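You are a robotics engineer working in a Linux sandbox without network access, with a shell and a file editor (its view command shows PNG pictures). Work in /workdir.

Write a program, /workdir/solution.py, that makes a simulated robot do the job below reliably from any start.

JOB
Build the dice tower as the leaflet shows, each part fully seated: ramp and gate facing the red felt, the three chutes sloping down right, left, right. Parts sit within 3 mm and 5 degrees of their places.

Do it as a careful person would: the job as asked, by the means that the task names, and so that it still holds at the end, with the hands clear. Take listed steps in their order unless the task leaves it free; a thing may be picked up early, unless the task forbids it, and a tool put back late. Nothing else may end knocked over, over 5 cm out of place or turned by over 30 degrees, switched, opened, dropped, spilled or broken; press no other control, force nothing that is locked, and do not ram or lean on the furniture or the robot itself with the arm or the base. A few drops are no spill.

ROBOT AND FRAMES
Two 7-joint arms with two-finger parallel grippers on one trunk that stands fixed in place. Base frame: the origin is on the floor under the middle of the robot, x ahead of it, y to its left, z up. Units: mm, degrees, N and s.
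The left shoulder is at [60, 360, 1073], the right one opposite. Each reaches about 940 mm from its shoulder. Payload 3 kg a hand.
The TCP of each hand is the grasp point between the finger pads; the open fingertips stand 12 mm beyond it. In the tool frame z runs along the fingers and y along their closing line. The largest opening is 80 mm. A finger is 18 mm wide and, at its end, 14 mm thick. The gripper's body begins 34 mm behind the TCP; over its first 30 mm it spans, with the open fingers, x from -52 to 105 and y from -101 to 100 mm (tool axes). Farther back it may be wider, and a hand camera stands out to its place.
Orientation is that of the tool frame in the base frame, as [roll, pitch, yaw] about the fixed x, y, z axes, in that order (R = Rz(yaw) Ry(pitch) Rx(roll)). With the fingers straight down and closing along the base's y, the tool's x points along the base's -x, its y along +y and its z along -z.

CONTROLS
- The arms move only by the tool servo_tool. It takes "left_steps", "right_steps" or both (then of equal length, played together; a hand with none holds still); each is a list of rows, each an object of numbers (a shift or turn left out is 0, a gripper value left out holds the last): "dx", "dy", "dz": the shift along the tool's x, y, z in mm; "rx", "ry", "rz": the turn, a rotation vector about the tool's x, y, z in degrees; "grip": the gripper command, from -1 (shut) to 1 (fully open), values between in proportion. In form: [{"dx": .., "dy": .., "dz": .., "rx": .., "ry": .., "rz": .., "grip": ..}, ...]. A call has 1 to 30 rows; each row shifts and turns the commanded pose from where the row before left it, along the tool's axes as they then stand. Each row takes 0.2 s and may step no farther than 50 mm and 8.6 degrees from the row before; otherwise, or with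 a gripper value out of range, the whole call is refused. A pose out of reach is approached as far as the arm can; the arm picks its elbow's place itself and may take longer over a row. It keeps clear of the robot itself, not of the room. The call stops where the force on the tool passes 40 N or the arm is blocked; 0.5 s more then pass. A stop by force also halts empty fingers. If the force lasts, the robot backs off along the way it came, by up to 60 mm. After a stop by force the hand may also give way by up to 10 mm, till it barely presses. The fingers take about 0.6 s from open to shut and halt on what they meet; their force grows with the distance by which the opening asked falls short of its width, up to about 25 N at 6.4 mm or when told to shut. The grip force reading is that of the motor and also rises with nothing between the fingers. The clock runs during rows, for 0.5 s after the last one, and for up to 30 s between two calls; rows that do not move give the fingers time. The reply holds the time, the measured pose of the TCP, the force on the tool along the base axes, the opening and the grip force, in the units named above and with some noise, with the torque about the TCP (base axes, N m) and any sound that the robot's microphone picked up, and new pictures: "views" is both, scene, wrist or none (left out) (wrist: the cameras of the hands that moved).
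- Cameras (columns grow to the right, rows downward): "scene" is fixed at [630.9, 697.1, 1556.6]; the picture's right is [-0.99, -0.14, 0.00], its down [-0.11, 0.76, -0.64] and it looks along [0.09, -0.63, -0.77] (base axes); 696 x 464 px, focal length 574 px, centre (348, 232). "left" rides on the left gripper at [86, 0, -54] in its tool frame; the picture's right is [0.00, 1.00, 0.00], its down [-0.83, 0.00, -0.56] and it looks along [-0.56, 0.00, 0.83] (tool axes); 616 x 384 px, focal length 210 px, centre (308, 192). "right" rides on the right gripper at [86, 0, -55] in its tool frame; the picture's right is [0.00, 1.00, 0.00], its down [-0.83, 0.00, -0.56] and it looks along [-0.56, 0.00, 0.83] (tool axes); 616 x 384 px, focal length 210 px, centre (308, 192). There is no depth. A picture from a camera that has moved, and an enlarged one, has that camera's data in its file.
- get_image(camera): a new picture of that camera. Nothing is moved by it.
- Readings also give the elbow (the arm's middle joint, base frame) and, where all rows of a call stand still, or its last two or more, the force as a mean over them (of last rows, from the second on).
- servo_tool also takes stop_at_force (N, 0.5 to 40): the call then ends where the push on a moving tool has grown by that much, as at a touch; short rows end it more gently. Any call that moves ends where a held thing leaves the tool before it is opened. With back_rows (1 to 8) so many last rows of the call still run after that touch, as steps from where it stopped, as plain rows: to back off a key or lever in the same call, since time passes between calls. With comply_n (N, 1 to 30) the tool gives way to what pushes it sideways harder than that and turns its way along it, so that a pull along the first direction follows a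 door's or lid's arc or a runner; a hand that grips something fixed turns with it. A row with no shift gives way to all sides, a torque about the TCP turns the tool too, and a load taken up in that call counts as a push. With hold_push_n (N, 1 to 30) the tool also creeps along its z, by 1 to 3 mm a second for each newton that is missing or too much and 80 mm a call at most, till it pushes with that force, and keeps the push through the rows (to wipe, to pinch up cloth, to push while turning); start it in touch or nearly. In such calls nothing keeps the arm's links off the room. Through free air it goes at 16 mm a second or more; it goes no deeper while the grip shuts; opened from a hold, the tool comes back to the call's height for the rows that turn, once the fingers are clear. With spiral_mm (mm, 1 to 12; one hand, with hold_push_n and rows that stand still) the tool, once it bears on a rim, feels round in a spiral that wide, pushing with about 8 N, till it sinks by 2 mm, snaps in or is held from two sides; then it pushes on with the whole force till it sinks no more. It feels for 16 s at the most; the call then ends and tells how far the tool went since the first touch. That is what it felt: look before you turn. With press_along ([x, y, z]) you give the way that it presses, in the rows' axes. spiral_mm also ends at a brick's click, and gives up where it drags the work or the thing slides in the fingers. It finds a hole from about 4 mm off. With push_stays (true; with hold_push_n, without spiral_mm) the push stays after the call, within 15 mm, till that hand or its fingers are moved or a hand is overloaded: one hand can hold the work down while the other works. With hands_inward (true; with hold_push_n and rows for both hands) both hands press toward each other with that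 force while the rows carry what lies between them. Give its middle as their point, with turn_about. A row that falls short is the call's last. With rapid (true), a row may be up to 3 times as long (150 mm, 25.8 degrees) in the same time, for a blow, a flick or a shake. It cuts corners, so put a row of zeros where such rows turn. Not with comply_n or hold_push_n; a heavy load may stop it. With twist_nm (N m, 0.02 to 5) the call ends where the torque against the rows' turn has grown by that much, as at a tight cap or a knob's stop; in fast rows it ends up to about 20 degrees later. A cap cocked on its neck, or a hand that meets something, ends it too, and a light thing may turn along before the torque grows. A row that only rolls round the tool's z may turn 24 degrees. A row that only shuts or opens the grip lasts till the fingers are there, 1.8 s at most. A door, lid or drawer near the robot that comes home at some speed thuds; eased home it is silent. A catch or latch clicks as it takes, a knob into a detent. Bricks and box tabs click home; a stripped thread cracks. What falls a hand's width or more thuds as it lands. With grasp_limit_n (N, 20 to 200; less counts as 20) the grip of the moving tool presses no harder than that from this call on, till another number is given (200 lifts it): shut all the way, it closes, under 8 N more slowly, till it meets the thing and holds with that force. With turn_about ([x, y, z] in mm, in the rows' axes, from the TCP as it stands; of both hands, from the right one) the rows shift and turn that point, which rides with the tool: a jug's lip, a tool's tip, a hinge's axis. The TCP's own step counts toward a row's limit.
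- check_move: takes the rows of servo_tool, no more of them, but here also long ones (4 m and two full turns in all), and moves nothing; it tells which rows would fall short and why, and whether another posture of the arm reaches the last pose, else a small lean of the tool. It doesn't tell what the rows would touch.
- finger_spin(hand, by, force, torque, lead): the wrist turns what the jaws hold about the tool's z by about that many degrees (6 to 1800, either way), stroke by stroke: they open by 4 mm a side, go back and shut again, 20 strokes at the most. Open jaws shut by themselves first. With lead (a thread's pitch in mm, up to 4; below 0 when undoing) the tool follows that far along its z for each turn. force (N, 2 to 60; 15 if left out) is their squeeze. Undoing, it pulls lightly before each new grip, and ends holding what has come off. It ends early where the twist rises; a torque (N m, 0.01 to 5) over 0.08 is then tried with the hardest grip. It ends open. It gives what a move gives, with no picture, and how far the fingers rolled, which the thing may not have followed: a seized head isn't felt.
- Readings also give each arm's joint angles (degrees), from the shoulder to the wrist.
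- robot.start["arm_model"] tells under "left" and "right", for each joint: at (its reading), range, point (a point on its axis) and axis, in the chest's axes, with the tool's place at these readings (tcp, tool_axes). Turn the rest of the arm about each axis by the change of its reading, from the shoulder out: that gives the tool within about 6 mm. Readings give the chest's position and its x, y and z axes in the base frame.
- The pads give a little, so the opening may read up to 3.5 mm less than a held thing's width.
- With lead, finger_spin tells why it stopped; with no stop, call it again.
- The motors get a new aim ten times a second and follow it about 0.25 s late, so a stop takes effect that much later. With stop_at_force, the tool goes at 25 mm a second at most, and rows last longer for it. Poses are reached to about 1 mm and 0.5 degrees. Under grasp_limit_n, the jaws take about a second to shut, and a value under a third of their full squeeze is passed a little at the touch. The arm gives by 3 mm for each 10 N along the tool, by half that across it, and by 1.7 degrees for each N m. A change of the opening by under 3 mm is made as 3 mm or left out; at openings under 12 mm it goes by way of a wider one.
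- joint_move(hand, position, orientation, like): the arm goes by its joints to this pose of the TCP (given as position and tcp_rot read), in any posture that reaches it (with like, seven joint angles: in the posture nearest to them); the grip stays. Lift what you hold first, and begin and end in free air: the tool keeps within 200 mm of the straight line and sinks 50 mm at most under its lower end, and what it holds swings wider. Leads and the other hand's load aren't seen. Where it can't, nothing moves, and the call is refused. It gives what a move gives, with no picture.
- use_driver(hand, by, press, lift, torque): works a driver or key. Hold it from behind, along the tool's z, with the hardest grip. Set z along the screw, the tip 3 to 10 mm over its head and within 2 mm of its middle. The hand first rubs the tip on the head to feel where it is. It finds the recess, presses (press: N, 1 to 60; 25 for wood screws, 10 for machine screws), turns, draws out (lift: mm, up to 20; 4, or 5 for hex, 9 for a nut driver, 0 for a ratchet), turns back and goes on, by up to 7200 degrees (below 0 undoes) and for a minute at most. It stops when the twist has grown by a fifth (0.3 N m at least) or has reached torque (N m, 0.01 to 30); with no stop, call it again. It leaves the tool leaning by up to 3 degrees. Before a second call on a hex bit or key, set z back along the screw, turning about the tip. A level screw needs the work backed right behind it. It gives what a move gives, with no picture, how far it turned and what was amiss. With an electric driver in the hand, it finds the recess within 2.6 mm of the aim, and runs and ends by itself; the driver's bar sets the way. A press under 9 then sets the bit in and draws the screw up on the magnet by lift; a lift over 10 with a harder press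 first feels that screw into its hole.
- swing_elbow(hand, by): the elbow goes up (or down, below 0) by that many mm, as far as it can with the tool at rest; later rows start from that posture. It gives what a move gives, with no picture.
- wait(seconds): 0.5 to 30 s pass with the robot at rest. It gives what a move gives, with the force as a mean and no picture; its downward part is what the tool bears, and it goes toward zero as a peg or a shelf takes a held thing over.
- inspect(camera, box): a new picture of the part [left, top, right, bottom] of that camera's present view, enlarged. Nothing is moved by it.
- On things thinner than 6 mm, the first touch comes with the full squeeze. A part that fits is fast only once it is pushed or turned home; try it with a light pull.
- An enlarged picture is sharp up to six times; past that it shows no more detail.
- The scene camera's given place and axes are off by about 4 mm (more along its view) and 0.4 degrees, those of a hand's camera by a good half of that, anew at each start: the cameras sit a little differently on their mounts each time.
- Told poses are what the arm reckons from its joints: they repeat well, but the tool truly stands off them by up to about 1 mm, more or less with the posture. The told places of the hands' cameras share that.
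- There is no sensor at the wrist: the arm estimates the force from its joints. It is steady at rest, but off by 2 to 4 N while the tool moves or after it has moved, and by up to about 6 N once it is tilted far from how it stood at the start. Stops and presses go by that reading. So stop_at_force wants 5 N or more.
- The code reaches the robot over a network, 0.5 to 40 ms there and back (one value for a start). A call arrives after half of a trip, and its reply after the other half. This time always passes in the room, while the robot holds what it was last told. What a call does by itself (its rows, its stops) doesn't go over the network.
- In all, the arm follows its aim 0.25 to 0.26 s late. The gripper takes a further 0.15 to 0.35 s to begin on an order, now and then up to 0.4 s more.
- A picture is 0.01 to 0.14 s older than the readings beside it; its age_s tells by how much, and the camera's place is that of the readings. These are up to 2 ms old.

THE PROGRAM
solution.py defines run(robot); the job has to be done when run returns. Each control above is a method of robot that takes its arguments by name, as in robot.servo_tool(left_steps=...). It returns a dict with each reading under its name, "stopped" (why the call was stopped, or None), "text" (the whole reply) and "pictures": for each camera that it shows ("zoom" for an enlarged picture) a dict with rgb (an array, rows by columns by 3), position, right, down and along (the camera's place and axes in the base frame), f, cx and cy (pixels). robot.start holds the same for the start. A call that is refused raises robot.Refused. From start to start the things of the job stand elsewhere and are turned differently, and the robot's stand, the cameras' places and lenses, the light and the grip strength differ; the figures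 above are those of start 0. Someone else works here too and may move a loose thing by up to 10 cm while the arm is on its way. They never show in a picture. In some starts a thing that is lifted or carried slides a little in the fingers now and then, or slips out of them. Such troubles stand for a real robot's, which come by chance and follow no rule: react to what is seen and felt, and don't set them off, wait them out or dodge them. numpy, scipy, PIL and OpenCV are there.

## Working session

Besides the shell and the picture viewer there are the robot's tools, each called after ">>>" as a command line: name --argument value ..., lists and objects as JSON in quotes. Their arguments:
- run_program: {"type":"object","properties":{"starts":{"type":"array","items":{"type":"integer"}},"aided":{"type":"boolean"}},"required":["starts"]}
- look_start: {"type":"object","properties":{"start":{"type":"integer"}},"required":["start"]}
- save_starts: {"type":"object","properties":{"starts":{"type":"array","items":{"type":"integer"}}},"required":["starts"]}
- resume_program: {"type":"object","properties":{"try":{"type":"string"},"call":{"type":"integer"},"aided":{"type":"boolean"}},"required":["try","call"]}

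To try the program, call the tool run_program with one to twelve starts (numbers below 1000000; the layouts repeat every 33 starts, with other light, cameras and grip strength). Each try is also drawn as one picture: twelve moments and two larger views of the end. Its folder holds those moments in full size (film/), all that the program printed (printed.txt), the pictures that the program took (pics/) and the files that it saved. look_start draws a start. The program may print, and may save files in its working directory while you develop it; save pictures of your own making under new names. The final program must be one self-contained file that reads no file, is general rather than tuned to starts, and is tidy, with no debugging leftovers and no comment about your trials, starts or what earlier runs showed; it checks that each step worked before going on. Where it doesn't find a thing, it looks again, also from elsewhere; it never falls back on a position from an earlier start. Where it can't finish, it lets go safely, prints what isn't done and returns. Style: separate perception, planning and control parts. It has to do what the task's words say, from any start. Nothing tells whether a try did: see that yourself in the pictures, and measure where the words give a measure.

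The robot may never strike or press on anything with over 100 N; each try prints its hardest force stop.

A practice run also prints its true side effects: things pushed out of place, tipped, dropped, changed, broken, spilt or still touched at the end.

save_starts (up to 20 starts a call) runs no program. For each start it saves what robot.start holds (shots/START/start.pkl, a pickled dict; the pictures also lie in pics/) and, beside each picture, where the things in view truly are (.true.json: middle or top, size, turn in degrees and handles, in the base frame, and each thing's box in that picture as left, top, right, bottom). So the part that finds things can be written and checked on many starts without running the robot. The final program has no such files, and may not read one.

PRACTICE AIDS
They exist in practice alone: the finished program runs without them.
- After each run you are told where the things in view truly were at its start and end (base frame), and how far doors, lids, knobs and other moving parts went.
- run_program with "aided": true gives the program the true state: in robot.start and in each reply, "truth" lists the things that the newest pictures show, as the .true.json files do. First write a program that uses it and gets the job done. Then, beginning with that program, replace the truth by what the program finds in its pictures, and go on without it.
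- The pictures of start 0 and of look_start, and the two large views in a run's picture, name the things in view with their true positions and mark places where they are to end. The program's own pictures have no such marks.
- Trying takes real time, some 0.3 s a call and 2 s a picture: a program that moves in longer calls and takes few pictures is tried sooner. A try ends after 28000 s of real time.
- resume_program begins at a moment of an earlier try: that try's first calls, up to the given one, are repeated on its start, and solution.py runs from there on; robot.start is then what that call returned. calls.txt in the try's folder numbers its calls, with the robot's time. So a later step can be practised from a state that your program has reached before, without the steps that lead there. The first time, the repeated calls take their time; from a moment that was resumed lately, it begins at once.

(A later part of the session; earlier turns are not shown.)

```bash
cd /workdir; cat src/e_arm.py src/f_plan.py
```

```text
from d_find import *
#--


# ======================================================================================
# Planning: what an arm can reach
# ======================================================================================

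HANDS, FULL_OPENING = ("left", "right"), 80.0
FINGERS_DOWN = pose(np.diag([-1.0, 1.0, -1.0]))
UPPER_ARM, FOREARM, WRIST_ASIDE, WRIST_BACK, LINK_RADIUS = 326.6, 392.8, 88.0, 207.0, 62.0


def tool_pose(position, yaw=0.0, pitch=0.0):
    """Fingers down with the camera looking along yaw; a pitch below 0 points them that way too."""
    return shift(*position) @ turn("z", yaw) @ turn("y", pitch) @ FINGERS_DOWN


def swing_and_spin(tool):
    """The tool's lean from straight down, as a rotation vector, and its yaw without that lean."""
    axis = np.cross(-UP, tool[:3, 2])
    swing = unit(axis) * np.arctan2(np.linalg.norm(axis), -tool[2, 2])
    upright = Rotation.from_rotvec(-swing).as_matrix() @ tool[:3, :3] @ FINGERS_DOWN[:3, :3]
    return swing, yaw_of(upright)


def dot(first, second):
    return (first * second).sum(-1, keepdims=True)


class Posture:
    """How an arm stands, elbow up, with its tool at a pose or at each of several."""

    def __init__(self, shoulder, side, tool):
        fingers = tool[..., :3, 2]
        self.knuckle = tool[..., :3, 3] - WRIST_BACK * fingers
        forearm = unit(unit(self.knuckle - shoulder) - 0.5 * UP)
        for _ in range(4):
            outward = unit(forearm - fingers * dot(forearm, fingers))
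            self.wrist = self.knuckle - WRIST_ASIDE * outward
            stretch = np.linalg.norm(self.wrist - shoulder, axis=-1, keepdims=True)
            line = (self.wrist - shoulder) / stretch
            above = unit(UP - line * line[..., 2:])
            dip = np.arccos(np.minimum((FOREARM ** 2 + stretch ** 2 - UPPER_ARM ** 2) / (2 * FOREARM * stretch), 1))
            self.elbow = self.wrist - FOREARM * (np.cos(dip) * line - np.sin(dip) * above)
            forearm = np.cos(dip + 0.21) * line - np.sin(dip + 0.21) * above
        self.stretch = stretch[..., 0]
        self.bend = np.degrees(np.arccos(dot(forearm, fingers)[..., 0].clip(-1, 1)))
        roll = np.arctan2(-dot(outward, tool[..., :3, 1]), -dot(outward, tool[..., :3, 0]))[..., 0]
        self.roll = wrap(side * np.degrees(roll) + 45)
        self.flipped = dot(outward, unit(self.knuckle - shoulder))[..., 0] < 0.1

    @property
    def strain(self):
        """0 in an easy posture, 1 at the limits of the arm's length or of a wrist joint."""
        return np.max([2.0 * self.flipped, (self.stretch - 660) / 48, (np.abs(self.roll) - 120) / 30,
                       (40 - self.bend) / 20, (self.bend - 115) / 30], axis=0)

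    def underside(self):
        """Points under the wrist's links."""
        spokes = np.array([turn("z", yaw)[:3, :3] @ (0.85, 0, -0.55) for yaw in range(0, 360, 60)] + [-UP])
        forearm = self.wrist + 90 * unit(self.elbow - self.wrist)
        return np.concatenate([centre[..., None, :] + LINK_RADIUS * spokes
                               for centre in (self.knuckle, self.wrist, forearm)], -2)


def swept(first, last, spin):
    """Closely spaced poses from first to last, with the tool spinning by so many degrees on the way."""
    (swing0, spin0), (swing1, _) = swing_and_spin(first), swing_and_spin(last)
    turning = np.hypot(spin, np.degrees(np.linalg.norm(swing1 - swing0)))
    shares = np.linspace(0, 1, int(max(gap(first, last)[0] / 8, turning / 3)) + 2)
    return np.array([pose(Rotation.from_rotvec(swing0 + share * (swing1 - swing0)).as_matrix(),
                          first[:3, 3] + share * (last[:3, 3] - first[:3, 3]))
                     @ turn("z", spin0 + share * spin) @ FINGERS_DOWN for share in shares])


class Reach:
    """What one arm can reach."""

    def __init__(self, start, hand):
        chest = pose(np.array(start["chest axes"]).T, start["chest position"])
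        self.shoulder = apply(chest, start["arm_model"][hand]["point"][0])
        self.side = 1 if hand == "left" else -1

    def posture(self, tool):
        return Posture(self.shoulder, self.side, tool)

    def spins(self, first, last):
        """The two ways to spin the tool from one pose to another; first that which seems to suit the wrist."""
        short = wrap(swing_and_spin(last)[1] - swing_and_spin(first)[1])
        rolled = self.side * (self.posture(last).roll - self.posture(first).roll)
        return sorted((short, short - np.copysign(360, short)), key=lambda spin: abs(spin - rolled))

    def viewpoint(self, lens, yaw, pitch):
        """Tool pose that puts the camera there, or as near to it as the arm goes with ease."""
        tool = tool_pose(lens, yaw, pitch) @ shift(*-LENS[:3, 3])
        back = unit((self.shoulder - lens) * [1, 1, 0])
        while self.posture(tool).stretch > 685:
            tool = shift(*5 * back) @ tool
        return tool
from e_arm import *
#--


# ======================================================================================
# Planning: room for the hand
# ======================================================================================

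FINGER_MARGIN, PALM_MARGIN, TRAVEL_MARGIN = (1, 1.0), (7, 3.5), (14, 13.0)  # sideways and upward
FINGER_SLACK = 4.5  # the least gap on each side of a part when the fingers stand open round it
SAG = 20.0  # how far a carried part can slide down and still hang in the fingers


def wireframe(boxes, spacing):
    """Points along the edges of boxes and down the middle of their fronts."""
    points = []
    for xs, ys, zs in boxes:
        x, y, z = (np.linspace(low, high, int((high - low) / spacing) + 2) for low, high in (xs, ys, zs))
        points += [box(x, ys, zs), box(xs, y, zs), box(xs, ys, z), box([np.mean(xs)], y, zs[1:])]
    return np.unique(np.vstack(points), axis=0)


FINGER_POINTS, PALM_POINTS = wireframe(FINGER, 5), wireframe(PALM, 16)


def carried(tools, points):
    """Points of the tool frame, in the base frame for each of the tool's poses."""
    return points @ np.swapaxes(tools[:, :3, :3], 1, 2) + tools[:, None, :3, 3]


def finger_points(tools, openings):
    sideways = np.asarray(openings, float)[..., None, None] / 2 * tools[:, None, :3, 1]
    return np.concatenate([carried(tools, FINGER_POINTS * [1, side, 1]) + side * sideways for side in (-1, 1)], 1)


def grip_room(relief, tools, widths, slack):
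    """The hand's headroom when it comes in with that slack at each side of a part and closes on it."""
    rooms = [relief.headroom(finger_points(tools, widths), FINGER_MARGIN)]
    for poses in (tools, drawn_out(tools, 25)):
        rooms += [relief.headroom(finger_points(poses, widths + 2 * slack), FINGER_MARGIN),
                  relief.headroom(carried(poses, PALM_POINTS), PALM_MARGIN)]
    return np.min(rooms, 0)


def roomy_opening(relief, tool, width):
    """An opening that leaves about as much room inside the fingers as outside."""
    slacks = np.arange(FINGER_SLACK, 20, 1.5)
    room = grip_room(relief, np.array([tool] * len(slacks)), np.full(len(slacks), width), slacks[:, None].ravel())
    free = slacks[np.cumprod(room >= min(room[0], 0)).sum() - 1]
    return min(width + 2 * np.clip(free / 2 + 1, FINGER_SLACK, 10), FULL_OPENING)


def travel_room(relief, reach, tools, opening, load):
    points = [finger_points(tools, opening), carried(tools, PALM_POINTS), carried(tools, load) - SAG * UP,
              reach.posture(tools).underside()]
    return relief.headroom(np.concatenate(points, 1), TRAVEL_MARGIN)


def ways_over(relief, reach, first, last, opening, load):
    """For each way to spin the tool, the legs of the lowest way between two poses that clears everything."""
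    for spin in reach.spins(first, last):
        tools = swept(first, last, spin)
        raises = np.maximum(-travel_room(relief, reach, tools, opening, load), 0)
        corners = [0]
        while corners[-1] < len(tools) - 1:
            ahead = raises[corners[-1] + 1:] - raises[corners[-1]]
            slopes = ahead / np.arange(1, len(ahead) + 1)
            corners.append(corners[-1] + 1 + np.flatnonzero(slopes > slopes.max() - 0.02)[-1])
        tools[:, 2, 3] += np.interp(np.arange(len(tools)), corners, raises[corners])
        legs = [tools[begin + 1:end + 1] for begin, end in zip(corners, corners[1:])]
        yield [tools[0]] * int(raises[0] > 0) + legs + [last] * int(raises[-1] > 0)


def clear_of(relief, reach, tool, opening):
    """The tool's pose, raised as far as the empty hand needs to travel there."""
    return shift(z=max(-travel_room(relief, reach, tool[None], opening, np.zeros((0, 3)))[0], 0)) @ tool


def slab(middle, half, top):
    return Body(Blocks([box((-half, half), (-half, half), (top - 1, top))]), shift(*middle[:2]))


def travel_relief(world, *without):
    """The relief, with a layer as high as the loose parts all over: one of them may have been moved."""
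    tops = [body.top for body in besides(world.loose, *without) if body.top < world.board.top + 90]
    layer = slab(world.board.middle, 450, max(tops + [world.board.top + SLOT_TOP]) - 5)
    return Relief(world.board, world.things(*without) + [layer])


def survey_relief(world):
    """The relief when no part's place is certain."""
    layers = [slab(world.board.middle, 450, world.board.top + 80)]
    layers += [slab(body.middle, 140, body.top + 45) for body in world.built]
    return Relief(world.board, besides([world.leaflet]) + layers)


# ======================================================================================
# Planning: grasps, and routes of one or more transfers
# ======================================================================================

TRANSFER_COST, AWKWARD = 7.0, 8.0


class Grasps:
    """Every way to hold a shape: the tool's poses in its frame, with their widths and costs."""

    def __init__(self, shape):
        turns = np.array([turn("y", angle) @ shift(z=-PAD_MIDDLE)
                          for angle in np.arange(0, 360, 2.5 if shape is FENCE else 10)])
        found = []
        for axis, point, width, cost in shape.pinches:
            fingers = -np.eye(3)[2 if axis < 2 else 1]
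            for closing in (np.eye(3)[axis], -np.eye(3)[axis]):
                for grasp in pose(np.c_[np.cross(closing, fingers), closing, fingers], point) @ turns:
                    if apply(inverse(grasp), shape.corners)[:, 2].min() > PALM[0][2][1] + 3:
                        found.append((grasp, width, cost))
        self.poses, self.widths, self.costs = (np.array(column) for column in zip(*found))


class Transfer:
    """One arm takes a part that lies at `source` with a grasp and sets it down at `target`."""

    def __init__(self, hand, grasp, width, source, target):
        self.hand, self.grasp, self.width, self.source, self.target = hand, grasp, width, source, target
        self.final = False  # whether the target is the part's place in the tower


class Planner:
    """Chooses which part to move next, with which arm and grasp, and where to."""

    def __init__(self, start, world):
        self.world = world
        self.reaches = {hand: Reach(start, hand) for hand in HANDS}
        self.grasps = {shape: Grasps(shape) for shape in {step.shape for step in LEAFLET_STEPS}}
        self.barred = []  # (hand, tool pose) that turned out to be out of reach or blocked

    def next_transfer(self):
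        """A body and its next transfer: to its place or nearer to that, or out of the way. None if there is none."""
        world = self.world
        step, *later = LEAFLET_STEPS[len(world.built):]
        added = Body(step.shape, world.place(step))
        finished = [added] + [Body(other.shape, world.place(other)) for other in later if other.shape is not FENCE]
        choices = [body for body in world.loose if body.shape is step.shape]
        routes = {body: self.route(body, added.pose, world.things(body)) for body in choices}
        if all(transfer is None for _, transfer in routes.values()):
            return self._unblocking(choices, added.pose, finished)
        chosen = min(choices, key=lambda body: routes[body][0] - min(self.pick_cost(body, finished), 2 * AWKWARD))
        for body in world.loose:
            if body is not chosen and self.pick_cost(body, [added], chosen) > AWKWARD + 1:
                transfer = self.pick_cost(body, [], chosen) < AWKWARD + 1 and self.route_aside(body, finished)
                if transfer:
                    return body, transfer
        return chosen, routes[chosen][1]

    def _unblocking(self, choices, goal, finished):
        """A neighbour to move aside so that one of the choices gets a route."""
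        for body, other in itertools.product(choices, self.world.loose):
            near = min(np.linalg.norm(other.middle[:2] - point[:2]) for point in (body.middle, goal[:3, 3])) < 130
            if other is not body and near and self.route(body, goal, self.world.things(body, other))[1]:
                transfer = self.route_aside(other, finished)
                if transfer:
                    return other, transfer
        return None

    def hold_costs(self, relief, tools, widths):
        """For each hand and tool pose, how awkward it is to close or open the fingers there."""
        costs = np.full((len(HANDS), len(tools)), np.inf)
        lean = np.degrees(np.arccos(np.clip(-tools[:, 2, 2], -1, 1)))
        index = np.flatnonzero((lean < 67) & (np.abs(tools[:, 2, 1]) < 0.55))
        index = index[relief.headroom(carried(tools[index], PALM_POINTS[::5]), PALM_MARGIN) > 0]
        for row, hand in enumerate(HANDS):
            posture = self.reaches[hand].posture(tools[index])
            fine = (posture.strain < 1) & (relief.headroom(posture.underside(), TRAVEL_MARGIN) > 0)
            costs[row, index[fine]] = 4 * posture.strain[fine] ** 2
            for barred in (tool for barred_hand, tool in self.barred if barred_hand == hand):
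                costs[row, np.abs((tools - barred) * [120, 120, 120, 1]).max((1, 2)) < 16] = np.inf
        index = np.flatnonzero(np.isfinite(costs.min(0)))
        room = grip_room(relief, tools[index], widths[index], FINGER_SLACK)
        cramped = relief.headroom(carried(tools[index], PALM_POINTS), TRAVEL_MARGIN) < 0
        costs[:, index] += np.where(room < 0, np.inf, 2 * np.exp(-np.abs(room)) + 1.5 * cramped + (lean[index] / 22) ** 1.5)
        return costs

    def _priced(self, shape, poses, relief):
        grasps = self.grasps[shape]
        return [(where, self.hold_costs(relief, where @ grasps.poses, grasps.widths) + grasps.costs / 2)
                for where in poses]

    def pick_cost(self, body, added, *gone):
        """How awkward it would be to take the body once those are added and those are gone."""
        relief = Relief(self.world.board, self.world.things(body, *gone) + added, body)
        return self._priced(body.shape, [body.pose], relief)[0][1].min()

    def free_spots(self, relief, radius):
        """A few places on the board, apart from each other, with room round them and in easy reach."""
        board = self.world.board
        places = level_grid(board.middle, 280, 8, board.top).reshape(-1, 3)
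        room = ndimage.distance_transform_edt(relief.heights < board.top + 1)[relief.cells(places)]
        far = np.max([np.linalg.norm((places - reach.shoulder)[:, :2], axis=1) for reach in self.reaches.values()], 0)
        worth = np.minimum(room, 85) - 0.25 * np.maximum(far - 740, 0)
        worth[(room < radius + 8) | (self.world.beyond(places) > -radius)] = -np.inf
        spots = []
        while len(spots) < 3 and np.isfinite(worth.max()):
            spots.append(places[worth.argmax()])
            worth[np.linalg.norm(places - spots[-1], axis=1) < 80] = -np.inf
        return spots

    def stops(self, shape, relief, any_way_up):
        """Poses at which a part can be set down on the board."""
        rests = [rest for rest in shape.rests(9.5) if rest[2, 2] > 0.9 or any_way_up and shape is not FENCE]
        if any_way_up and shape is FENCE:
            rests += shape.rests(30)
        return [shift(*spot) @ turn("z", yaw) @ rest for spot in self.free_spots(relief, shape.radius)
                for rest in rests for yaw in range(0, 360, 30)]

    def route(self, body, goal, others):
        """The cost of the best route that brings the body to the goal, and its first transfer."""
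        shape, board = body.shape, self.world.board
        if any(body.bears(other) for other in others if other in self.world.loose):
            return np.inf, None
        sources = self._priced(shape, [body.pose @ twin for twin in shape.twins], Relief(board, others, body))
        goals = self._priced(shape, [goal @ twin for twin in shape.twins], Relief(board, others, Body(shape, goal)))
        cost, transfer = self._cheapest(shape, sources, [], goals)
        if all(np.isfinite([costs.min() for _, costs in ends]).any() for ends in (sources, goals)):
            relief = Relief(board, others)
            for any_way_up, bearable in ((False, 2.4 * TRANSFER_COST), (True, 5 * TRANSFER_COST)):
                if cost > bearable:
                    stops = self._priced(shape, self.stops(shape, relief, any_way_up), relief)
                    cost, transfer = self._cheapest(shape, sources, stops, goals)
        if transfer:
            transfer.final = any(transfer.target is where for where, _ in goals)
        return cost, transfer

    def route_aside(self, body, finished):
        """A transfer to a spot from which the body can be taken however high the tower has grown."""
        others, board = self.world.things(body), self.world.board
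        relief = Relief(board, others + finished + [body])
        sources = self._priced(body.shape, [body.pose], Relief(board, others, body))
        spots = self._priced(body.shape, self.stops(body.shape, relief, body.pose[2, 2] < 0.8), relief)
        return self._cheapest(body.shape, sources, [], spots)[1]

    def _cheapest(self, shape, sources, stops, goals):
        """Dijkstra's search over poses of a part; two are linked by a grasp that works at both."""
        grasps, nodes = self.grasps[shape], sources + stops + goals
        holds = np.array([costs.ravel() for _, costs in nodes], np.float32)
        spent = np.r_[np.zeros(len(sources)), np.full(len(stops + goals), np.inf)]
        firsts, done = [None] * len(nodes), np.zeros(len(nodes), bool)
        while True:
            here = np.where(done, np.inf, spent).argmin()
            if done[here] or np.isinf(spent[here]):
                return np.inf, None
            if here >= len(sources + stops):
                return spent[here], firsts[here]
            done[here] = True
            links = holds + holds[here]
            for there in np.flatnonzero(spent[here] + TRANSFER_COST + links.min(1) < spent):
                spent[there] = spent[here] + TRANSFER_COST + links[there].min()
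                row, grasp = divmod(links[there].argmin(), len(grasps.poses))
                firsts[there] = firsts[here] or Transfer(HANDS[row], grasps.poses[grasp], grasps.widths[grasp],
                                                         nodes[here][0], nodes[there][0])

    def resting_place(self, body, hand, grasp, width):
        """The easiest pose at which a hand can set down the part that it holds; failing all, as it hangs."""
        relief = Relief(self.world.board, self.world.things(body))
        places = self.free_spots(relief, body.shape.radius) or [body.middle]
        hanging = [shift(*(place - body.middle)) @ body.pose for place in places]
        hanging = [shift(z=-relief.headroom(apply(where, body.shape.feet))) @ where for where in hanging]
        stops = np.array(hanging + self.stops(body.shape, relief, True))
        costs = self.hold_costs(relief, stops @ grasp, np.full(len(stops), width))[HANDS.index(hand)]
        return stops[np.argmin(costs + 3 * (stops[:, 2, 2] < 0.9) + 20 * (np.arange(len(stops)) < len(hanging)))]
```

>>> run_program --starts '[0,23,25,1,31]'

```text
start 0: the program ran to its end; ended at 499 s after 340 calls; force stops 0; side effects: none; picture: runs/014_start0/film.png
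truly, at the start (base frame, mm): dice tower base middle [746.0, 129.0, 760.0], turned -91.0 degrees; dice ramp middle [678.0, 234.0, 765.0], turned -105.0 degrees; gatehouse middle [759.0, -72.0, 777.0], turned -2.0 degrees; dice chute middle [752.0, 239.0, 761.0], turned -96.0 degrees; tower storey middle [850.0, 236.0, 767.0], turned -84.0 degrees; dice chute middle [713.0, -173.0, 757.0], turned -11.0 degrees; tower storey middle [617.0, 143.0, 767.0], turned -83.0 degrees; dice chute middle [622.0, -63.0, 761.0], turned 48.0 degrees; tower crown middle [806.0, -155.0, 761.0], turned -113.0 degrees; dice fence middle [699.0, 385.0, 763.0], turned -11.0 degrees; dice tower work board middle [749.0, 129.0, 744.0], turned -91.0 degrees
truly, at the end (base frame, mm): dice tower base middle [748.0, 129.0, 760.0], turned -92.0 degrees; dice ramp middle [795.0, 128.0, 770.0], turned -92.0 degrees; gatehouse middle [795.0, 127.0, 782.0], turned -92.0 degrees; dice chute middle [795.0, 127.0, 817.0], turned -92.0 degrees; tower storey middle [796.0, 127.0, 889.0], turned -92.0 degrees; dice chute middle [795.0, 127.0, 913.0], turned -92.0 degrees; tower storey middle [795.0, 127.0, 841.0], turned 88.0 degrees; dice chute middle [795.0, 127.0, 865.0], turned 88.0 degrees; tower crown middle [795.0, 127.0, 932.0], turned -2.0 degrees; dice fence middle [675.0, 131.0, 768.0], turned -92.0 degrees
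Looking again: the chute has been moved

start 23: the program ran to its end; ended at 526 s after 334 calls; force stops 0; side effects: none; picture: runs/014_start23/film.png
truly, at the start (base frame, mm): dice tower base middle [726.0, 66.0, 760.0], turned -89.0 degrees; dice ramp middle [614.0, 225.0, 765.0], turned 176.0 degrees; gatehouse middle [719.0, -105.0, 777.0], turned -98.0 degrees; dice chute middle [726.0, 176.0, 761.0], turned -94.0 degrees; tower storey middle [723.0, 253.0, 767.0], turned -173.0 degrees; dice chute middle [704.0, -204.0, 761.0], turned 3.0 degrees; tower storey middle [825.0, 306.0, 767.0], turned 39.0 degrees; dice chute middle [618.0, -78.0, 761.0], turned 27.0 degrees; tower crown middle [822.0, -160.0, 762.0], turned 101.0 degrees; dice fence middle [544.0, 100.0, 749.0], turned 55.0 degrees
truly, at the end (base frame, mm): dice tower base middle [726.0, 65.0, 760.0], turned -89.0 degrees; dice ramp middle [773.0, 66.0, 770.0], turned -89.0 degrees; gatehouse middle [774.0, 66.0, 782.0], turned -89.0 degrees; dice chute middle [773.0, 66.0, 913.0], turned -89.0 degrees; tower storey middle [773.0, 66.0, 889.0], turned 91.0 degrees; dice chute middle [773.0, 67.0, 865.0], turned 91.0 degrees; tower storey middle [774.0, 67.0, 841.0], turned 1.0 degrees; dice chute middle [774.0, 67.0, 817.0], turned -89.0 degrees; tower crown middle [773.0, 66.0, 932.0], turned 91.0 degrees; dice fence middle [653.0, 64.0, 768.0], turned -89.0 degrees
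Looking again: the fence has been moved

start 25: the program ran to its end; ended at 553 s after 342 calls; force stops 0; side effects: none; picture: runs/014_start25/film.png
truly, at the start (base frame, mm): dice tower base middle [762.0, 80.0, 760.0], turned -90.0 degrees; dice ramp middle [594.0, 262.0, 763.0], turned 75.0 degrees; gatehouse middle [835.0, -182.0, 777.0], turned 70.0 degrees; dice chute middle [752.0, 201.0, 761.0], turned 80.0 degrees; tower storey middle [772.0, 290.0, 767.0], turned 6.0 degrees; dice chute middle [733.0, -120.0, 761.0], turned -177.0 degrees; tower storey middle [887.0, 318.0, 767.0], turned -36.0 degrees; dice chute middle [607.0, -56.0, 761.0], turned -24.0 degrees; tower crown middle [765.0, -35.0, 762.0], turned -85.0 degrees; dice fence middle [577.0, 66.0, 748.0], turned -126.0 degrees; dice tower work board middle [765.0, 80.0, 744.0], turned -90.0 degrees
truly, at the end (base frame, mm): dice tower base middle [762.0, 80.0, 760.0], turned -90.0 degrees; dice ramp middle [810.0, 80.0, 770.0], turned -90.0 degrees; gatehouse middle [810.0, 80.0, 782.0], turned -90.0 degrees; dice chute middle [810.0, 80.0, 865.0], turned 90.0 degrees; tower storey middle [810.0, 80.0, 841.0], turned -90.0 degrees; dice chute middle [810.0, 80.0, 913.0], turned -90.0 degrees; tower storey middle [810.0, 80.0, 889.0], turned 0.0 degrees; dice chute middle [810.0, 80.0, 817.0], turned -90.0 degrees; tower crown middle [810.0, 80.0, 932.0], turned -91.0 degrees; dice fence middle [690.0, 80.0, 768.0], turned 90.0 degrees
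Looking again: the ramp is not where it was

start 1: the program ran to its end; ended at 911 s after 556 calls; force stops 0; side effects: none; picture: runs/014_start1/film.png
truly, at the start (base frame, mm): dice tower base middle [829.0, 159.0, 760.0], turned -92.0 degrees; dice ramp middle [711.0, 367.0, 765.0], turned 159.0 degrees; gatehouse middle [767.0, -45.0, 777.0], turned 106.0 degrees; dice chute middle [812.0, 265.0, 761.0], turned 94.0 degrees; tower storey middle [693.0, 153.0, 767.0], turned -43.0 degrees; dice chute middle [869.0, -58.0, 761.0], turned 121.0 degrees; tower storey middle [797.0, 452.0, 764.0], turned -21.0 degrees; dice chute middle [681.0, 46.0, 761.0], turned -55.0 degrees; tower crown middle [777.0, 63.0, 762.0], turned -9.0 degrees; dice fence middle [670.0, 245.0, 763.0], turned -176.0 degrees; dice tower work board middle [832.0, 159.0, 744.0], turned -92.0 degrees
truly, at the end (base frame, mm): dice tower base middle [830.0, 159.0, 760.0], turned -92.0 degrees; dice ramp middle [877.0, 158.0, 770.0], turned -93.0 degrees; gatehouse middle [878.0, 158.0, 782.0], turned -92.0 degrees; dice chute middle [878.0, 158.0, 865.0], turned 88.0 degrees; tower storey middle [878.0, 158.0, 889.0], turned 88.0 degrees; dice chute middle [878.0, 158.0, 913.0], turned -92.0 degrees; tower storey middle [878.0, 158.0, 841.0], turned -92.0 degrees; dice chute middle [878.0, 158.0, 817.0], turned -92.0 degrees; tower crown middle [878.0, 158.0, 932.0], turned -2.0 degrees; dice fence middle [757.0, 162.0, 768.0], turned 88.0 degrees
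Looking again: no ramp in sight and in reach
Looking again: no ramp in sight and in reach
Looking again: no ramp in sight and in reach
Looking again: a part slipped out of the fingers
Looking again: a part slipped out of the fingers

start 31: the program ran to its end; ended at 632 s after 406 calls; force stops 0; side effects: none; picture: runs/014_start31/film.png
truly, at the start (base frame, mm): dice tower base middle [609.0, 58.0, 760.0], turned 96.0 degrees; dice ramp middle [561.0, 163.0, 765.0], turned -21.0 degrees; gatehouse middle [827.0, -51.0, 777.0], turned -93.0 degrees; dice chute middle [721.0, 228.0, 761.0], turned -52.0 degrees; tower storey middle [816.0, 174.0, 767.0], turned -80.0 degrees; dice chute middle [789.0, -203.0, 761.0], turned -160.0 degrees; tower storey middle [842.0, 317.0, 767.0], turned -5.0 degrees; dice chute middle [628.0, -38.0, 761.0], turned 21.0 degrees; tower crown middle [729.0, -55.0, 762.0], turned -82.0 degrees; dice fence middle [739.0, 112.0, 763.0], turned 101.0 degrees; dice tower work board middle [724.0, 60.0, 744.0], turned -87.0 degrees
truly, at the end (base frame, mm): dice tower base middle [609.0, 58.0, 760.0], turned 96.0 degrees; dice ramp middle [561.0, 54.0, 770.0], turned 96.0 degrees; gatehouse middle [562.0, 53.0, 782.0], turned 96.0 degrees; dice chute middle [561.0, 53.0, 913.0], turned 96.0 degrees; tower storey middle [562.0, 53.0, 841.0], turned 6.0 degrees; dice chute middle [561.0, 53.0, 865.0], turned -84.0 degrees; tower storey middle [561.0, 53.0, 889.0], turned -174.0 degrees; dice chute middle [562.0, 53.0, 817.0], turned 96.0 degrees; tower crown middle [561.0, 53.0, 932.0], turned -174.0 degrees; dice fence middle [681.0, 66.0, 768.0], turned 96.0 degrees
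Looking again: a part slipped out of the fingers
Looking again: the crown has been moved
Looking again: a part slipped out of the fingers
```

```bash
cd /workdir/tmp; ls ../runs/014_start1; cat hl.sh tr.py; bash hl.sh 014_start1 170 | head -90
```

```text
calls.pkl
calls.txt
film
film.png
log.txt
pics
printed.txt
solution.py
#!/bin/bash
# compact history: picture number joined to the result that follows
awk '/^    #/{n=$1; next} /^   move/{next} /^ found/{next} /^  ways/{next} {gsub(/-0\.0 /,"0 "); printf "%s %s\n", n, $0; n=""}' /workdir/runs/$1/log.txt | cut -c1-${2:-118}
import sys,glob
# context before each trouble
L=open(glob.glob(f'/workdir/runs/{sys.argv[1]}/log.txt')[0]).read().split('\n')
n=int(sys.argv[2]) if len(sys.argv)>2 else 8
first=int(sys.argv[3]) if len(sys.argv)>3 else 0
last=int(sys.argv[4]) if len(sys.argv)>4 else 99
idx=[i for i,l in enumerate(L) if l.startswith('TROUBLE')][first:last]
shown=-1
for i in idx:
    h=max([k for k in range(i) if L[k][:3].isupper() and L[k][:3].isalpha() and not L[k].startswith('TROUBLE')] or [0])
    if shown<h<i-n: print(L[h][:150]); print('  ...')
    for k in range(max(i-n,shown+1),i+1): print(L[k][:150].replace('-0.0 ','0 ').replace(' 0.0 ',' 0 '))
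    shown=i
#36  base [0.29 0.47]
 calibrated 0.77 [829.2 159.3 760.0 y-92.2 l0.1] [831.4 159.3 747.6 y87.8 l0.0] [1127.8 192.0 885.2 y-4.5 l32.0] [1.86 0.8 -1.44] [2.09 0.71 1.9]
 stock 0 9 [829.2 159.3 760.0 y-92.2 l0.1]
 RAMP ramp [710.5 367.0 764.5 y159.1 l0.6] left final [0.0 10.25 23.03] lean 29 30 yaw 69 178
 REFUSED check_move the rows must be a list of 1 to 30 entries
   check_move 25 left hand would fall short: row 16, 17, 18, 19, 20, 21, 22, 23, 24, 25 (row 16: joint 7 at its end (1 is at the shoulder); short by 14.0 mm and 6.0 degre
 TROUBLE no ramp in sight and in reach
#67  base [0.76 0.42 0.76]
 stock 0 9 [829.2 159.4 759.8 y-92.2 l0.1]
    elbow [10.0 56.0 35.0 61.0 -53.0 56.0 -122.0] [21.0 51.0 16.0 62.0 -34.0 50.0 -128.0] 
 RAMP ramp [710.5 367.0 764.6 y159.1 l0.9] left final [0.0 10.25 23.03] lean 29 30 yaw 69 178
 REFUSED check_move the rows must be a list of 1 to 30 entries
   check_move 22 left hand would fall short: row 14, 15, 16, 17, 18, 19, 20, 21, 22 (row 14: joint 7 at its end (1 is at the shoulder); short by 21.0 mm and 8.0 degrees; 
 TROUBLE no ramp in sight and in reach
#86    unwind [26.0 -37.0 -34.0 146.0 -22.0 68.0 6.0] [-15.0 -31.0 3.0 147.0 2.0 64.0 -14.0] 
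#100  base [0.74 0.42 0.74]
 stock 0 9 [829.2 159.4 760.1 y-92.2 l0.1]
    elbow [4.0 49.0 30.0 68.0 -44.0 50.0 -131.0] [6.0 49.0 27.0 68.0 -41.0 50.0 -132.0] 
 RAMP ramp [710.5 366.9 764.9 y159.2 l0.7] left final [0.0 10.25 23.03] lean 29 30 yaw 69 178
 REFUSED check_move the rows must be a list of 1 to 30 entries
   check_move 25 left hand would fall short: row 16, 17, 18, 19, 20, 21, 22, 23, 24, 25 (row 16: joint 7 at its end (1 is at the shoulder); short by 14.0 mm and 6.0 degre
 TROUBLE no ramp in sight and in reach
#132  base [0.77 0.45 0.77]
 stock 0 9 [829.1 159.3 760.0 y-92.2 l0.0]
    elbow [5.0 55.0 44.0 60.0 -57.0 61.0 -125.0] [25.0 47.0 5.0 63.0 -22.0 50.0 -136.0] 
 RAMP ramp [710.3 366.7 764.6 y159.3 l0.7] left final [0.0 10.25 23.03] lean 29 30 yaw 69 178
 REFUSED check_move the rows must be a list of 1 to 30 entries
   check_move 27 left hand would fall short: row 18, 19, 20, 21, 22, 23, 24, 25, 26, 27 (row 18: joint 7 at its end (1 is at the shoulder); short by 14.0 mm and 6.0 degre
 RAMP ramp [710.3 366.7 764.6 y159.3 l0.7] left aside [0.0 10.0 21.0] lean 1 0 yaw -111 -90
#144   part 0.9 [-0.15 0.21 -0.05 -0.62 -0.12 0.28]
    shut 44.5 33.2 
#148   in hand 0.93 0.99 1 [0.24 0.39 -0.19 0.03 0.23 -0.05]
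#151   in hand 0.93 0.99 1 [-0.13 0.06 0.12 -0.03 -0.2 -0.01]
#156   part 0.96 [-0.06 0.24 -0.03 -0.29 0.15 -0.12]
 RAMP ramp [719.5 351.6 764.3 y-179.8 l0.2] left final [0.0 13.25 29.03] lean 30 30 yaw -90 -2
#162   part 0.97 [0.05 -0.49 0.1 0.3 0.11 0.0]
    shut 44.5 33.1 
#166   in hand 0.92 0.96 1 [0.07 -0.15 -0.39 -0.01 -0.95 0.05]
#169   in hand 0.91 0.89 1 [-0.03 -0.17 0.32 0.03 0.06 -0.06]
   tower 0.92 [0.56 -0.42 -0.36 0.02 0.02 0.09]
#171   in hand 0.85 0.89 1 [0.22 0.03 0.04 -0.03 0.27 0.07]
   tower 0.85 [-0.41 0.03 0.17 -0.02 0.02 -0.21]
   seat [0 0] [-0.01 0.38 0.25] -0.06 0.16
#175   tower 0.88 [0.31 0.06 -0.37 0.02 0.07 0.22]
   placed 0.9 [0.2 0.07 0.4] -0.37 0.04
    unwind [21.0 -35.0 -30.0 146.0 -18.0 67.0 3.0] [-15.0 -31.0 3.0 147.0 1.0 64.0 -14.0] 
 GATEHOUSE gatehouse [766.6 -45.2 776.9 y105.8 l0.3] right aside [0.0 0.61 45.45] lean 10 10 yaw 16 90
#185   part 0.77 [0.26 0.37 -0.3 -0.3 -0.32 0.16]
    shut 55.8 32.8 
#189   in hand 0.67 0.88 1 [0.37 0.09 0.03 -0.01 0.26 0.03]
#192   in hand 0.82 0.94 1 [-0.15 0.2 -0.28 0.01 -0.39 -0.04]
#197   part 0.8 [0.15 0.05 0.17 0.0 0.01 0.0]
 GATEHOUSE gatehouse [736.3 -56.4 776.5 y180.0 l0.1] left final [0.0 -13.2 45.29] lean 20 20 yaw -90 -2
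#206   part 0.69 [-0.02 -0.22 0.28 0.04 -0.08 0.04]
    shut 55.8 32.5 
#210   in hand 0.54 0.56 29 [0.08 0.02 -0.38 0.03 0.02 -0.04]
#214   in hand 0.66 0.85 1 [-0.41 -0.13 0.68 0.04 -0.83 0.02]
   tower 0.89 [-0.11 0.13 0.26 0.01 -0.03 -0.02]
#216   in hand 0.6 0.93 1 [0.19 0.09 0.08 0.01 0.21 0.03]
   tower 0.84 [-0.08 0.1 0.34 0.01 -0.06 0.05]
   seat [0 0] [0.41 1.0 25.04] -0.17 0.15
#222   in hand 0.65 0.89 1 [-0.12 -0.04 -0.05 -0.02 -0.08 0.01]
   tower 0.87 [0.04 0.19 -0.09 -0.04 -0.02 0.36]
#224   in hand 0.62 0.92 1 [0.02 0.04 -0.03 0.02 -0.03 -0.03]
   tower 0.86 [0.02 0.01 -0.22 0.01 0.0 -0.02]
   seat [0 0] [0.39 0.83 0.05] -0.38 0.52
#228   tower 0.91 [0.52 -0.46 -0.03 0 0.02 -0.39]
   placed 0.7 [-0.11 0.01 0.27] -0.09 0.1
 FIRST CHUTE chute [681.2 46.2 760.6 y-55.2 l0.3] left final [0.0 -1.2 16.29] lean 20 20 yaw -145 178
#235   part 0.89 [-0.33 0 -0.01 -0.01 0.24 -0.12]
    shut 55.4 32.9 
#239   in hand 0.82 0.99 1 [0.31 -0.47 0.27 -0.02 0.01 0.01]
#242   in hand 0.8 1.0 1 [-0.05 0.02 0.12 -0.12 -0.01 0.02]
   tower 0.68 [0.14 0.54 0.34 -0.03 0.02 -0.03]
#244   in hand 0.84 1.0 1 [-0.08 0.03 0.05 -0.02 -0.1 0.03]
   tower 0.56 [-0.15 -0.07 -0.09 -0.01 0.05 -0.06]
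   seat [0 0] [0.08 -0.09 0.15] -0.35 0.07
#248   tower 0.75 [-0.16 -0.28 0.13 -0.02 -0.02 -0.06]
   placed 0.87 [0.12 0 0.1] -0.2 0.1
 FIRST STOREY storey [796.6 452.2 763.0 y-21.8 l11.6] left final [0.0 -1.2 21.29] lean 10 20 yaw -111 178
#254   part 0.66 [0.15 0.77 0.59 1.01 -0.44 0.45]
    shut 55.4 33.0 
#258   in hand 0.68 0.62 1 [-0.11 0.03 -0.08 0.04 -0.15 -0.01]
#261   in hand 0.83 0.93 1 [-0.06 0.19 -0.07 -0.05 0.04 -0.0]
   tower 0.78 [-0.01 0.03 0.48 0.01 0 -0.03]
#263   in hand 0.83 0.98 1 [0.12 0.0 0.13 -0.01 0.08 -0.02]
   tower 0.57 [0.14 -0.07 -0.55 -0.01 0 0.03]
   seat [0 0] [0.05 0.12 0.18] -0.44 0.16
#267   tower 0.77 [-0.1 0.3 -0.05 0.03 -0.01 -0.07]
   placed 0.86 [0.31 0.36 0.25] -0.14 0.14
```

View /workdir/runs/014_start1/film.png

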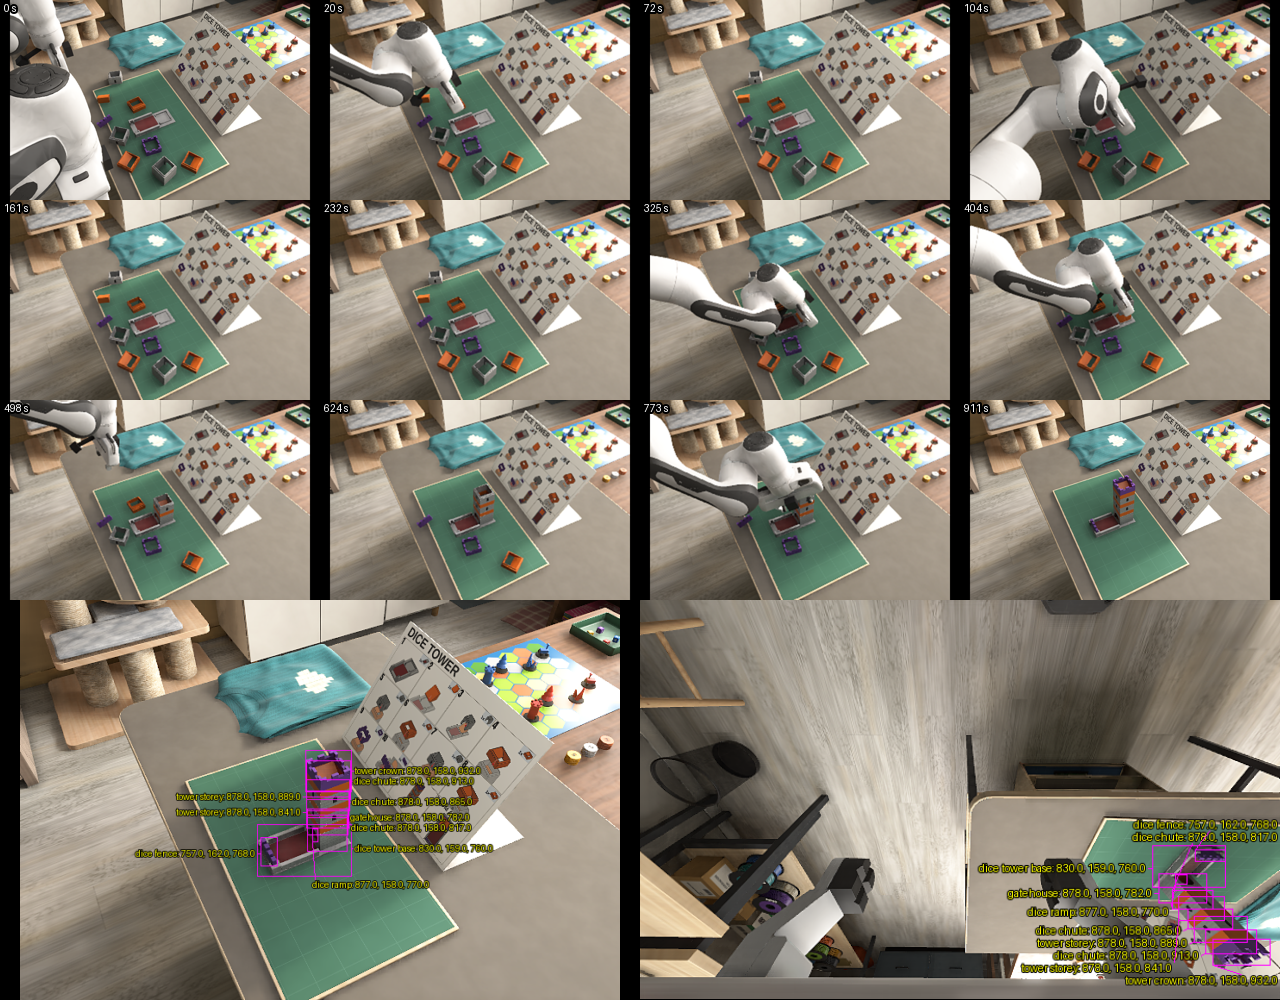

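```bash
cd /workdir/tmp; for r in 014_start0 014_start23 014_start25 014_start1 014_start31; do echo "== $r"; grep -E "^[A-Z]{3}|check_move|seat|stock|cpu|SOUND" ../runs/$r/log.txt | sed -E 's/\[[-0-9. ]+ y[-0-9.]+ l([0-9.]+)\]/l\1/' | cut -c1-130 | grep -v "seat \[0 0\] \[-\?0\.[0-9]* -\?0\.[0-9]* -\?0\.[0-9]*\]"; done
```

```text
== 014_start0
stock 0 9 l0.1
RAMP ramp l0.3 left final [0.0 10.0 21.0] lean 0 0 yaw -15 -1
GATEHOUSE gatehouse l0.8 left final [-1.2 0.0 45.29] lean 20 20 yaw -2 -92
  seat [0 0] [-0.97 1.6 0.67] -0.14 0.43
FIRST CHUTE chute l0.1 left final [0.0 0.0 16.5] lean 0 0 yaw -96 -92
TROUBLE the chute has been moved
stock 2 7 l0.1
FIRST CHUTE chute l0.3 left final [0.0 0.0 16.5] lean 0 0 yaw -6 -2
FIRST STOREY storey l0.8 left final [0.0 -0.61 21.45] lean 9 10 yaw 7 178
  seat [0 0] [0.31 1.06 -0.02] -0.22 0.14
SECOND CHUTE chute l0.7 left final [0.0 0.0 16.5] lean 1 0 yaw -132 -92
SECOND STOREY storey l0.6 left final [-1.2 0.0 21.29] lean 20 20 yaw -84 -92
THIRD CHUTE chute l11.2 right aside [0.0 0.61 19.45] lean 1 10 yaw 79 30
THIRD CHUTE chute l0.1 left final [0.0 -0.61 16.45] lean 10 10 yaw -150 178
CROWN crown l13.1 right aside [0.0 0.0 16.5] lean 13 0 yaw 68 90
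CROWN crown l0.3 left final [0.0 -0.61 16.45] lean 10 10 yaw -90 -2
FENCE fence l0.5 left final [0.0 0.15 33.5] lean 2 2 yaw 79 -2
REFUSED check_move the rows must be a list of 1 to 30 entries
REFUSED check_move the rows must be a list of 1 to 30 entries
REFUSED check_move the rows must be a list of 1 to 30 entries
REFUSED check_move the rows must be a list of 1 to 30 entries
REFUSED check_move the rows must be a list of 1 to 30 entries
REFUSED check_move the rows must be a list of 1 to 30 entries
stock 9 0 l0.5
cpu 71
== 014_start23
stock 0 9 l0.2
RAMP ramp l0.6 left final [0.0 11.39 23.45] lean 9 10 yaw 86 -179
GATEHOUSE gatehouse l0.9 left final [0.0 -0.61 45.45] lean 9 10 yaw 172 -179
FIRST CHUTE chute l0.6 left final [0.0 -0.61 16.45] lean 10 10 yaw -62 -179
FIRST STOREY storey l0.9 left final [0.0 -0.61 21.45] lean 9 10 yaw -141 -179
SECOND CHUTE chute l0.8 right final [0.0 1.2 16.29] lean 19 20 yaw 93 -179
SECOND STOREY storey l0.5 left final [0.0 -0.61 21.45] lean 10 10 yaw -83 -179
  seat [0 0] [-0.1 1.14 -0.29] -0.27 0.08
THIRD CHUTE chute l0.3 left final [0.0 0.0 16.5] lean 0 0 yaw -94 -89
CROWN crown l0.2 right final [0.0 -12.61 16.45] lean 10 10 yaw 11 1
FENCE fence l97.9 right aside [0.0 -11.88 15.09] lean 9 15 yaw -35 90
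FENCE fence l91.2 left aside [0.0 -12.0 16.0] lean 1 0 yaw -89 -60
TROUBLE the fence has been moved
REFUSED check_move the rows must be a list of 1 to 30 entries
REFUSED check_move the rows must be a list of 1 to 30 entries
REFUSED check_move the rows must be a list of 1 to 30 entries
REFUSED check_move the rows must be a list of 1 to 30 entries
REFUSED check_move the rows must be a list of 1 to 30 entries
REFUSED check_move the rows must be a list of 1 to 30 entries
stock 8 1 l0.3
FENCE fence l89.2 right final [0.0 -11.67 31.48] lean 24 65 yaw 85 -179
REFUSED check_move the rows must be a list of 1 to 30 entries
  check_move 30 left hand would fall short: row 21, 22, 23, 24, 25, 26, 27, 28, 29, 30 (row 21: joint 7 at its end (1 is at the sh
REFUSED check_move the rows must be a list of 1 to 30 entries
  check_move 30 left hand would fall short: row 21, 22, 23, 24, 25, 26, 27, 28, 29, 30 (row 21: joint 7 at its end (1 is at the sh
REFUSED check_move the rows must be a list of 1 to 30 entries
  check_move 29 left hand would fall short: row 20, 21, 22, 23, 24, 25, 26, 27, 28, 29 (row 20: joint 7 at its end (1 is at the sh
stock 9 0 l0.2
cpu 92
== 014_start25
stock 0 9 l0.1
RAMP ramp l16.0 left aside [0.0 11.75 20.53] lean 15 30 yaw -15 -120
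TROUBLE the ramp is not where it was
stock 0 9 l0.1
RAMP ramp l15.9 left final [0.0 10.8 23.29] lean 7 20 yaw -15 -180
GATEHOUSE gatehouse l0.8 right aside [0.0 1.2 45.29] lean 19 20 yaw -20 0
GATEHOUSE gatehouse l0.1 left final [0.0 -0.61 45.45] lean 10 10 yaw 0 -180
FIRST CHUTE chute l0.6 left final [0.0 -0.61 16.45] lean 10 10 yaw -114 180
FIRST STOREY storey l0.9 left final [0.0 -0.61 21.45] lean 9 10 yaw -83 180
SECOND CHUTE chute l0.4 left final [0.0 0.61 16.45] lean 10 10 yaw -10 0
SECOND STOREY storey l1.5 left final [0.0 -1.2 21.29] lean 20 20 yaw -36 0
THIRD CHUTE chute l0.3 left final [0.0 -13.2 19.29] lean 20 20 yaw -87 0
CROWN crown l0.1 left final [0.0 -1.2 16.29] lean 20 20 yaw -175 180
FENCE fence l99.5 left aside [0.0 -11.95 15.39] lean 7 10 yaw -36 0
FENCE fence l90.1 right final [0.0 -11.67 31.48] lean 25 65 yaw 0 180
REFUSED check_move the rows must be a list of 1 to 30 entries
REFUSED check_move the rows must be a list of 1 to 30 entries
REFUSED check_move the rows must be a list of 1 to 30 entries
REFUSED check_move the rows must be a list of 1 to 30 entries
REFUSED check_move the rows must be a list of 1 to 30 entries
REFUSED check_move the rows must be a list of 1 to 30 entries
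stock 9 0 l0.2
cpu 96
== 014_start1
stock 0 9 l0.1
RAMP ramp l0.6 left final [0.0 10.25 23.03] lean 29 30 yaw 69 178
REFUSED check_move the rows must be a list of 1 to 30 entries
  check_move 25 left hand would fall short: row 16, 17, 18, 19, 20, 21, 22, 23, 24, 25 (row 16: joint 7 at its end (1 is at the sh
TROUBLE no ramp in sight and in reach
stock 0 9 l0.1
RAMP ramp l0.9 left final [0.0 10.25 23.03] lean 29 30 yaw 69 178
REFUSED check_move the rows must be a list of 1 to 30 entries
  check_move 22 left hand would fall short: row 14, 15, 16, 17, 18, 19, 20, 21, 22 (row 14: joint 7 at its end (1 is at the should
TROUBLE no ramp in sight and in reach
stock 0 9 l0.1
RAMP ramp l0.7 left final [0.0 10.25 23.03] lean 29 30 yaw 69 178
REFUSED check_move the rows must be a list of 1 to 30 entries
  check_move 25 left hand would fall short: row 16, 17, 18, 19, 20, 21, 22, 23, 24, 25 (row 16: joint 7 at its end (1 is at the sh
TROUBLE no ramp in sight and in reach
stock 0 9 l0.0
RAMP ramp l0.7 left final [0.0 10.25 23.03] lean 29 30 yaw 69 178
REFUSED check_move the rows must be a list of 1 to 30 entries
  check_move 27 left hand would fall short: row 18, 19, 20, 21, 22, 23, 24, 25, 26, 27 (row 18: joint 7 at its end (1 is at the sh
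RAMP ramp l0.7 left aside [0.0 10.0 21.0] lean 1 0 yaw -111 -90
RAMP ramp l0.2 left final [0.0 13.25 29.03] lean 30 30 yaw -90 -2
GATEHOUSE gatehouse l0.3 right aside [0.0 0.61 45.45] lean 10 10 yaw 16 90
GATEHOUSE gatehouse l0.1 left final [0.0 -13.2 45.29] lean 20 20 yaw -90 -2
  seat [0 0] [0.41 1.0 25.04] -0.17 0.15
FIRST CHUTE chute l0.3 left final [0.0 -1.2 16.29] lean 20 20 yaw -145 178
FIRST STOREY storey l11.6 left final [0.0 -1.2 21.29] lean 10 20 yaw -111 178
SECOND CHUTE chute l0.7 left final [0.0 12.61 19.45] lean 9 10 yaw -176 178
TROUBLE a part slipped out of the fingers
stock 4 5 l0.1
SECOND CHUTE chute l0.4 left final [0.0 -10.8 16.29] lean 20 20 yaw -176 178
SECOND STOREY storey l0.2 left final [0.0 -1.2 21.29] lean 20 20 yaw 47 178
  seat [0 0] [-0.51 1.01 -0.27] -0.01 0.37
THIRD CHUTE chute l0.5 right aside [0.0 1.75 19.03] lean 30 30 yaw 31 90
THIRD CHUTE chute l0.0 left final [0.0 -1.2 19.29] lean 20 20 yaw -90 -2
TROUBLE a part slipped out of the fingers
REFUSED check_move the rows must be a list of 1 to 30 entries
REFUSED check_move the rows must be a list of 1 to 30 entries
REFUSED check_move the rows must be a list of 1 to 30 entries
REFUSED check_move the rows must be a list of 1 to 30 entries
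REFUSED check_move the rows must be a list of 1 to 30 entries
REFUSED check_move the rows must be a list of 1 to 30 entries
stock 6 3 l0.3
THIRD CHUTE chute l0.9 left final [0.0 -1.2 19.29] lean 19 20 yaw -75 -2
CROWN crown l0.2 left final [0.0 -1.2 19.29] lean 20 20 yaw 171 178
FENCE fence l18.5 left aside [16.34 0.0 19.23] lean 4 23 yaw 4 -120
FENCE fence l0.6 left final [0.0 0.0 33.5] lean 1 0 yaw -30 -2
REFUSED check_move the rows must be a list of 1 to 30 entries
REFUSED check_move the rows must be a list of 1 to 30 entries
REFUSED check_move the rows must be a list of 1 to 30 entries
REFUSED check_move the rows must be a list of 1 to 30 entries
REFUSED check_move the rows must be a list of 1 to 30 entries
REFUSED check_move the rows must be a list of 1 to 30 entries
stock 9 0 l0.1
cpu 182
== 014_start31
stock 0 9 l0.2
RAMP ramp l0.5 right final [0.0 10.0 21.0] lean 0 0 yaw 70 -174
GATEHOUSE gatehouse l1.1 right final [0.0 -1.2 45.29] lean 19 20 yaw 177 6
FIRST CHUTE chute l0.5 right final [0.0 0.0 16.5] lean 0 0 yaw 111 -174
FIRST STOREY storey l1.5 left final [-0.61 0.0 21.45] lean 9 10 yaw -170 -84
SECOND CHUTE chute l1.1 right final [0.0 0.0 16.5] lean 1 0 yaw 20 96
SECOND STOREY storey l1.1 left final [0.0 -0.61 21.45] lean 9 10 yaw -5 -174
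THIRD CHUTE chute l0.5 left final [0.0 0.0 16.5] lean 1 0 yaw -142 6
  SOUND heard thud
TROUBLE a part slipped out of the fingers
stock 6 3 l0.4
THIRD CHUTE chute l0.8 left final [0.0 0.0 16.5] lean 1 0 yaw -86 6
CROWN crown l0.2 right final [0.0 0.0 16.5] lean 0 0 yaw 8 6
TROUBLE the crown has been moved
REFUSED check_move the rows must be a list of 1 to 30 entries
  check_move 27 left hand would fall short: row 17, 18, 19, 20, 21, 22, 23, 24, 25, 26, 27 (row 17: joint 7 at its end (1 is at th
REFUSED check_move the rows must be a list of 1 to 30 entries
  check_move 27 left hand would fall short: row 17, 18, 19, 20, 21, 22, 23, 24, 25, 26, 27 (row 17: joint 7 at its end (1 is at th
REFUSED check_move the rows must be a list of 1 to 30 entries
  check_move 27 left hand would fall short: row 17, 18, 19, 20, 21, 22, 23, 24, 25, 26, 27 (row 17: joint 7 at its end (1 is at th
stock 7 2 l0.3
CROWN crown l0.2 right final [0.0 0.0 16.5] lean 0 0 yaw 17 6
TROUBLE a part slipped out of the fingers
stock 7 2 l0.4
CROWN crown l0.2 right final [0.0 0.0 16.5] lean 0 0 yaw 107 6
FENCE fence l0.6 left final [0.0 0.0 33.5] lean 1 0 yaw -169 -174
stock 9 0 l0.3
cpu 80
```

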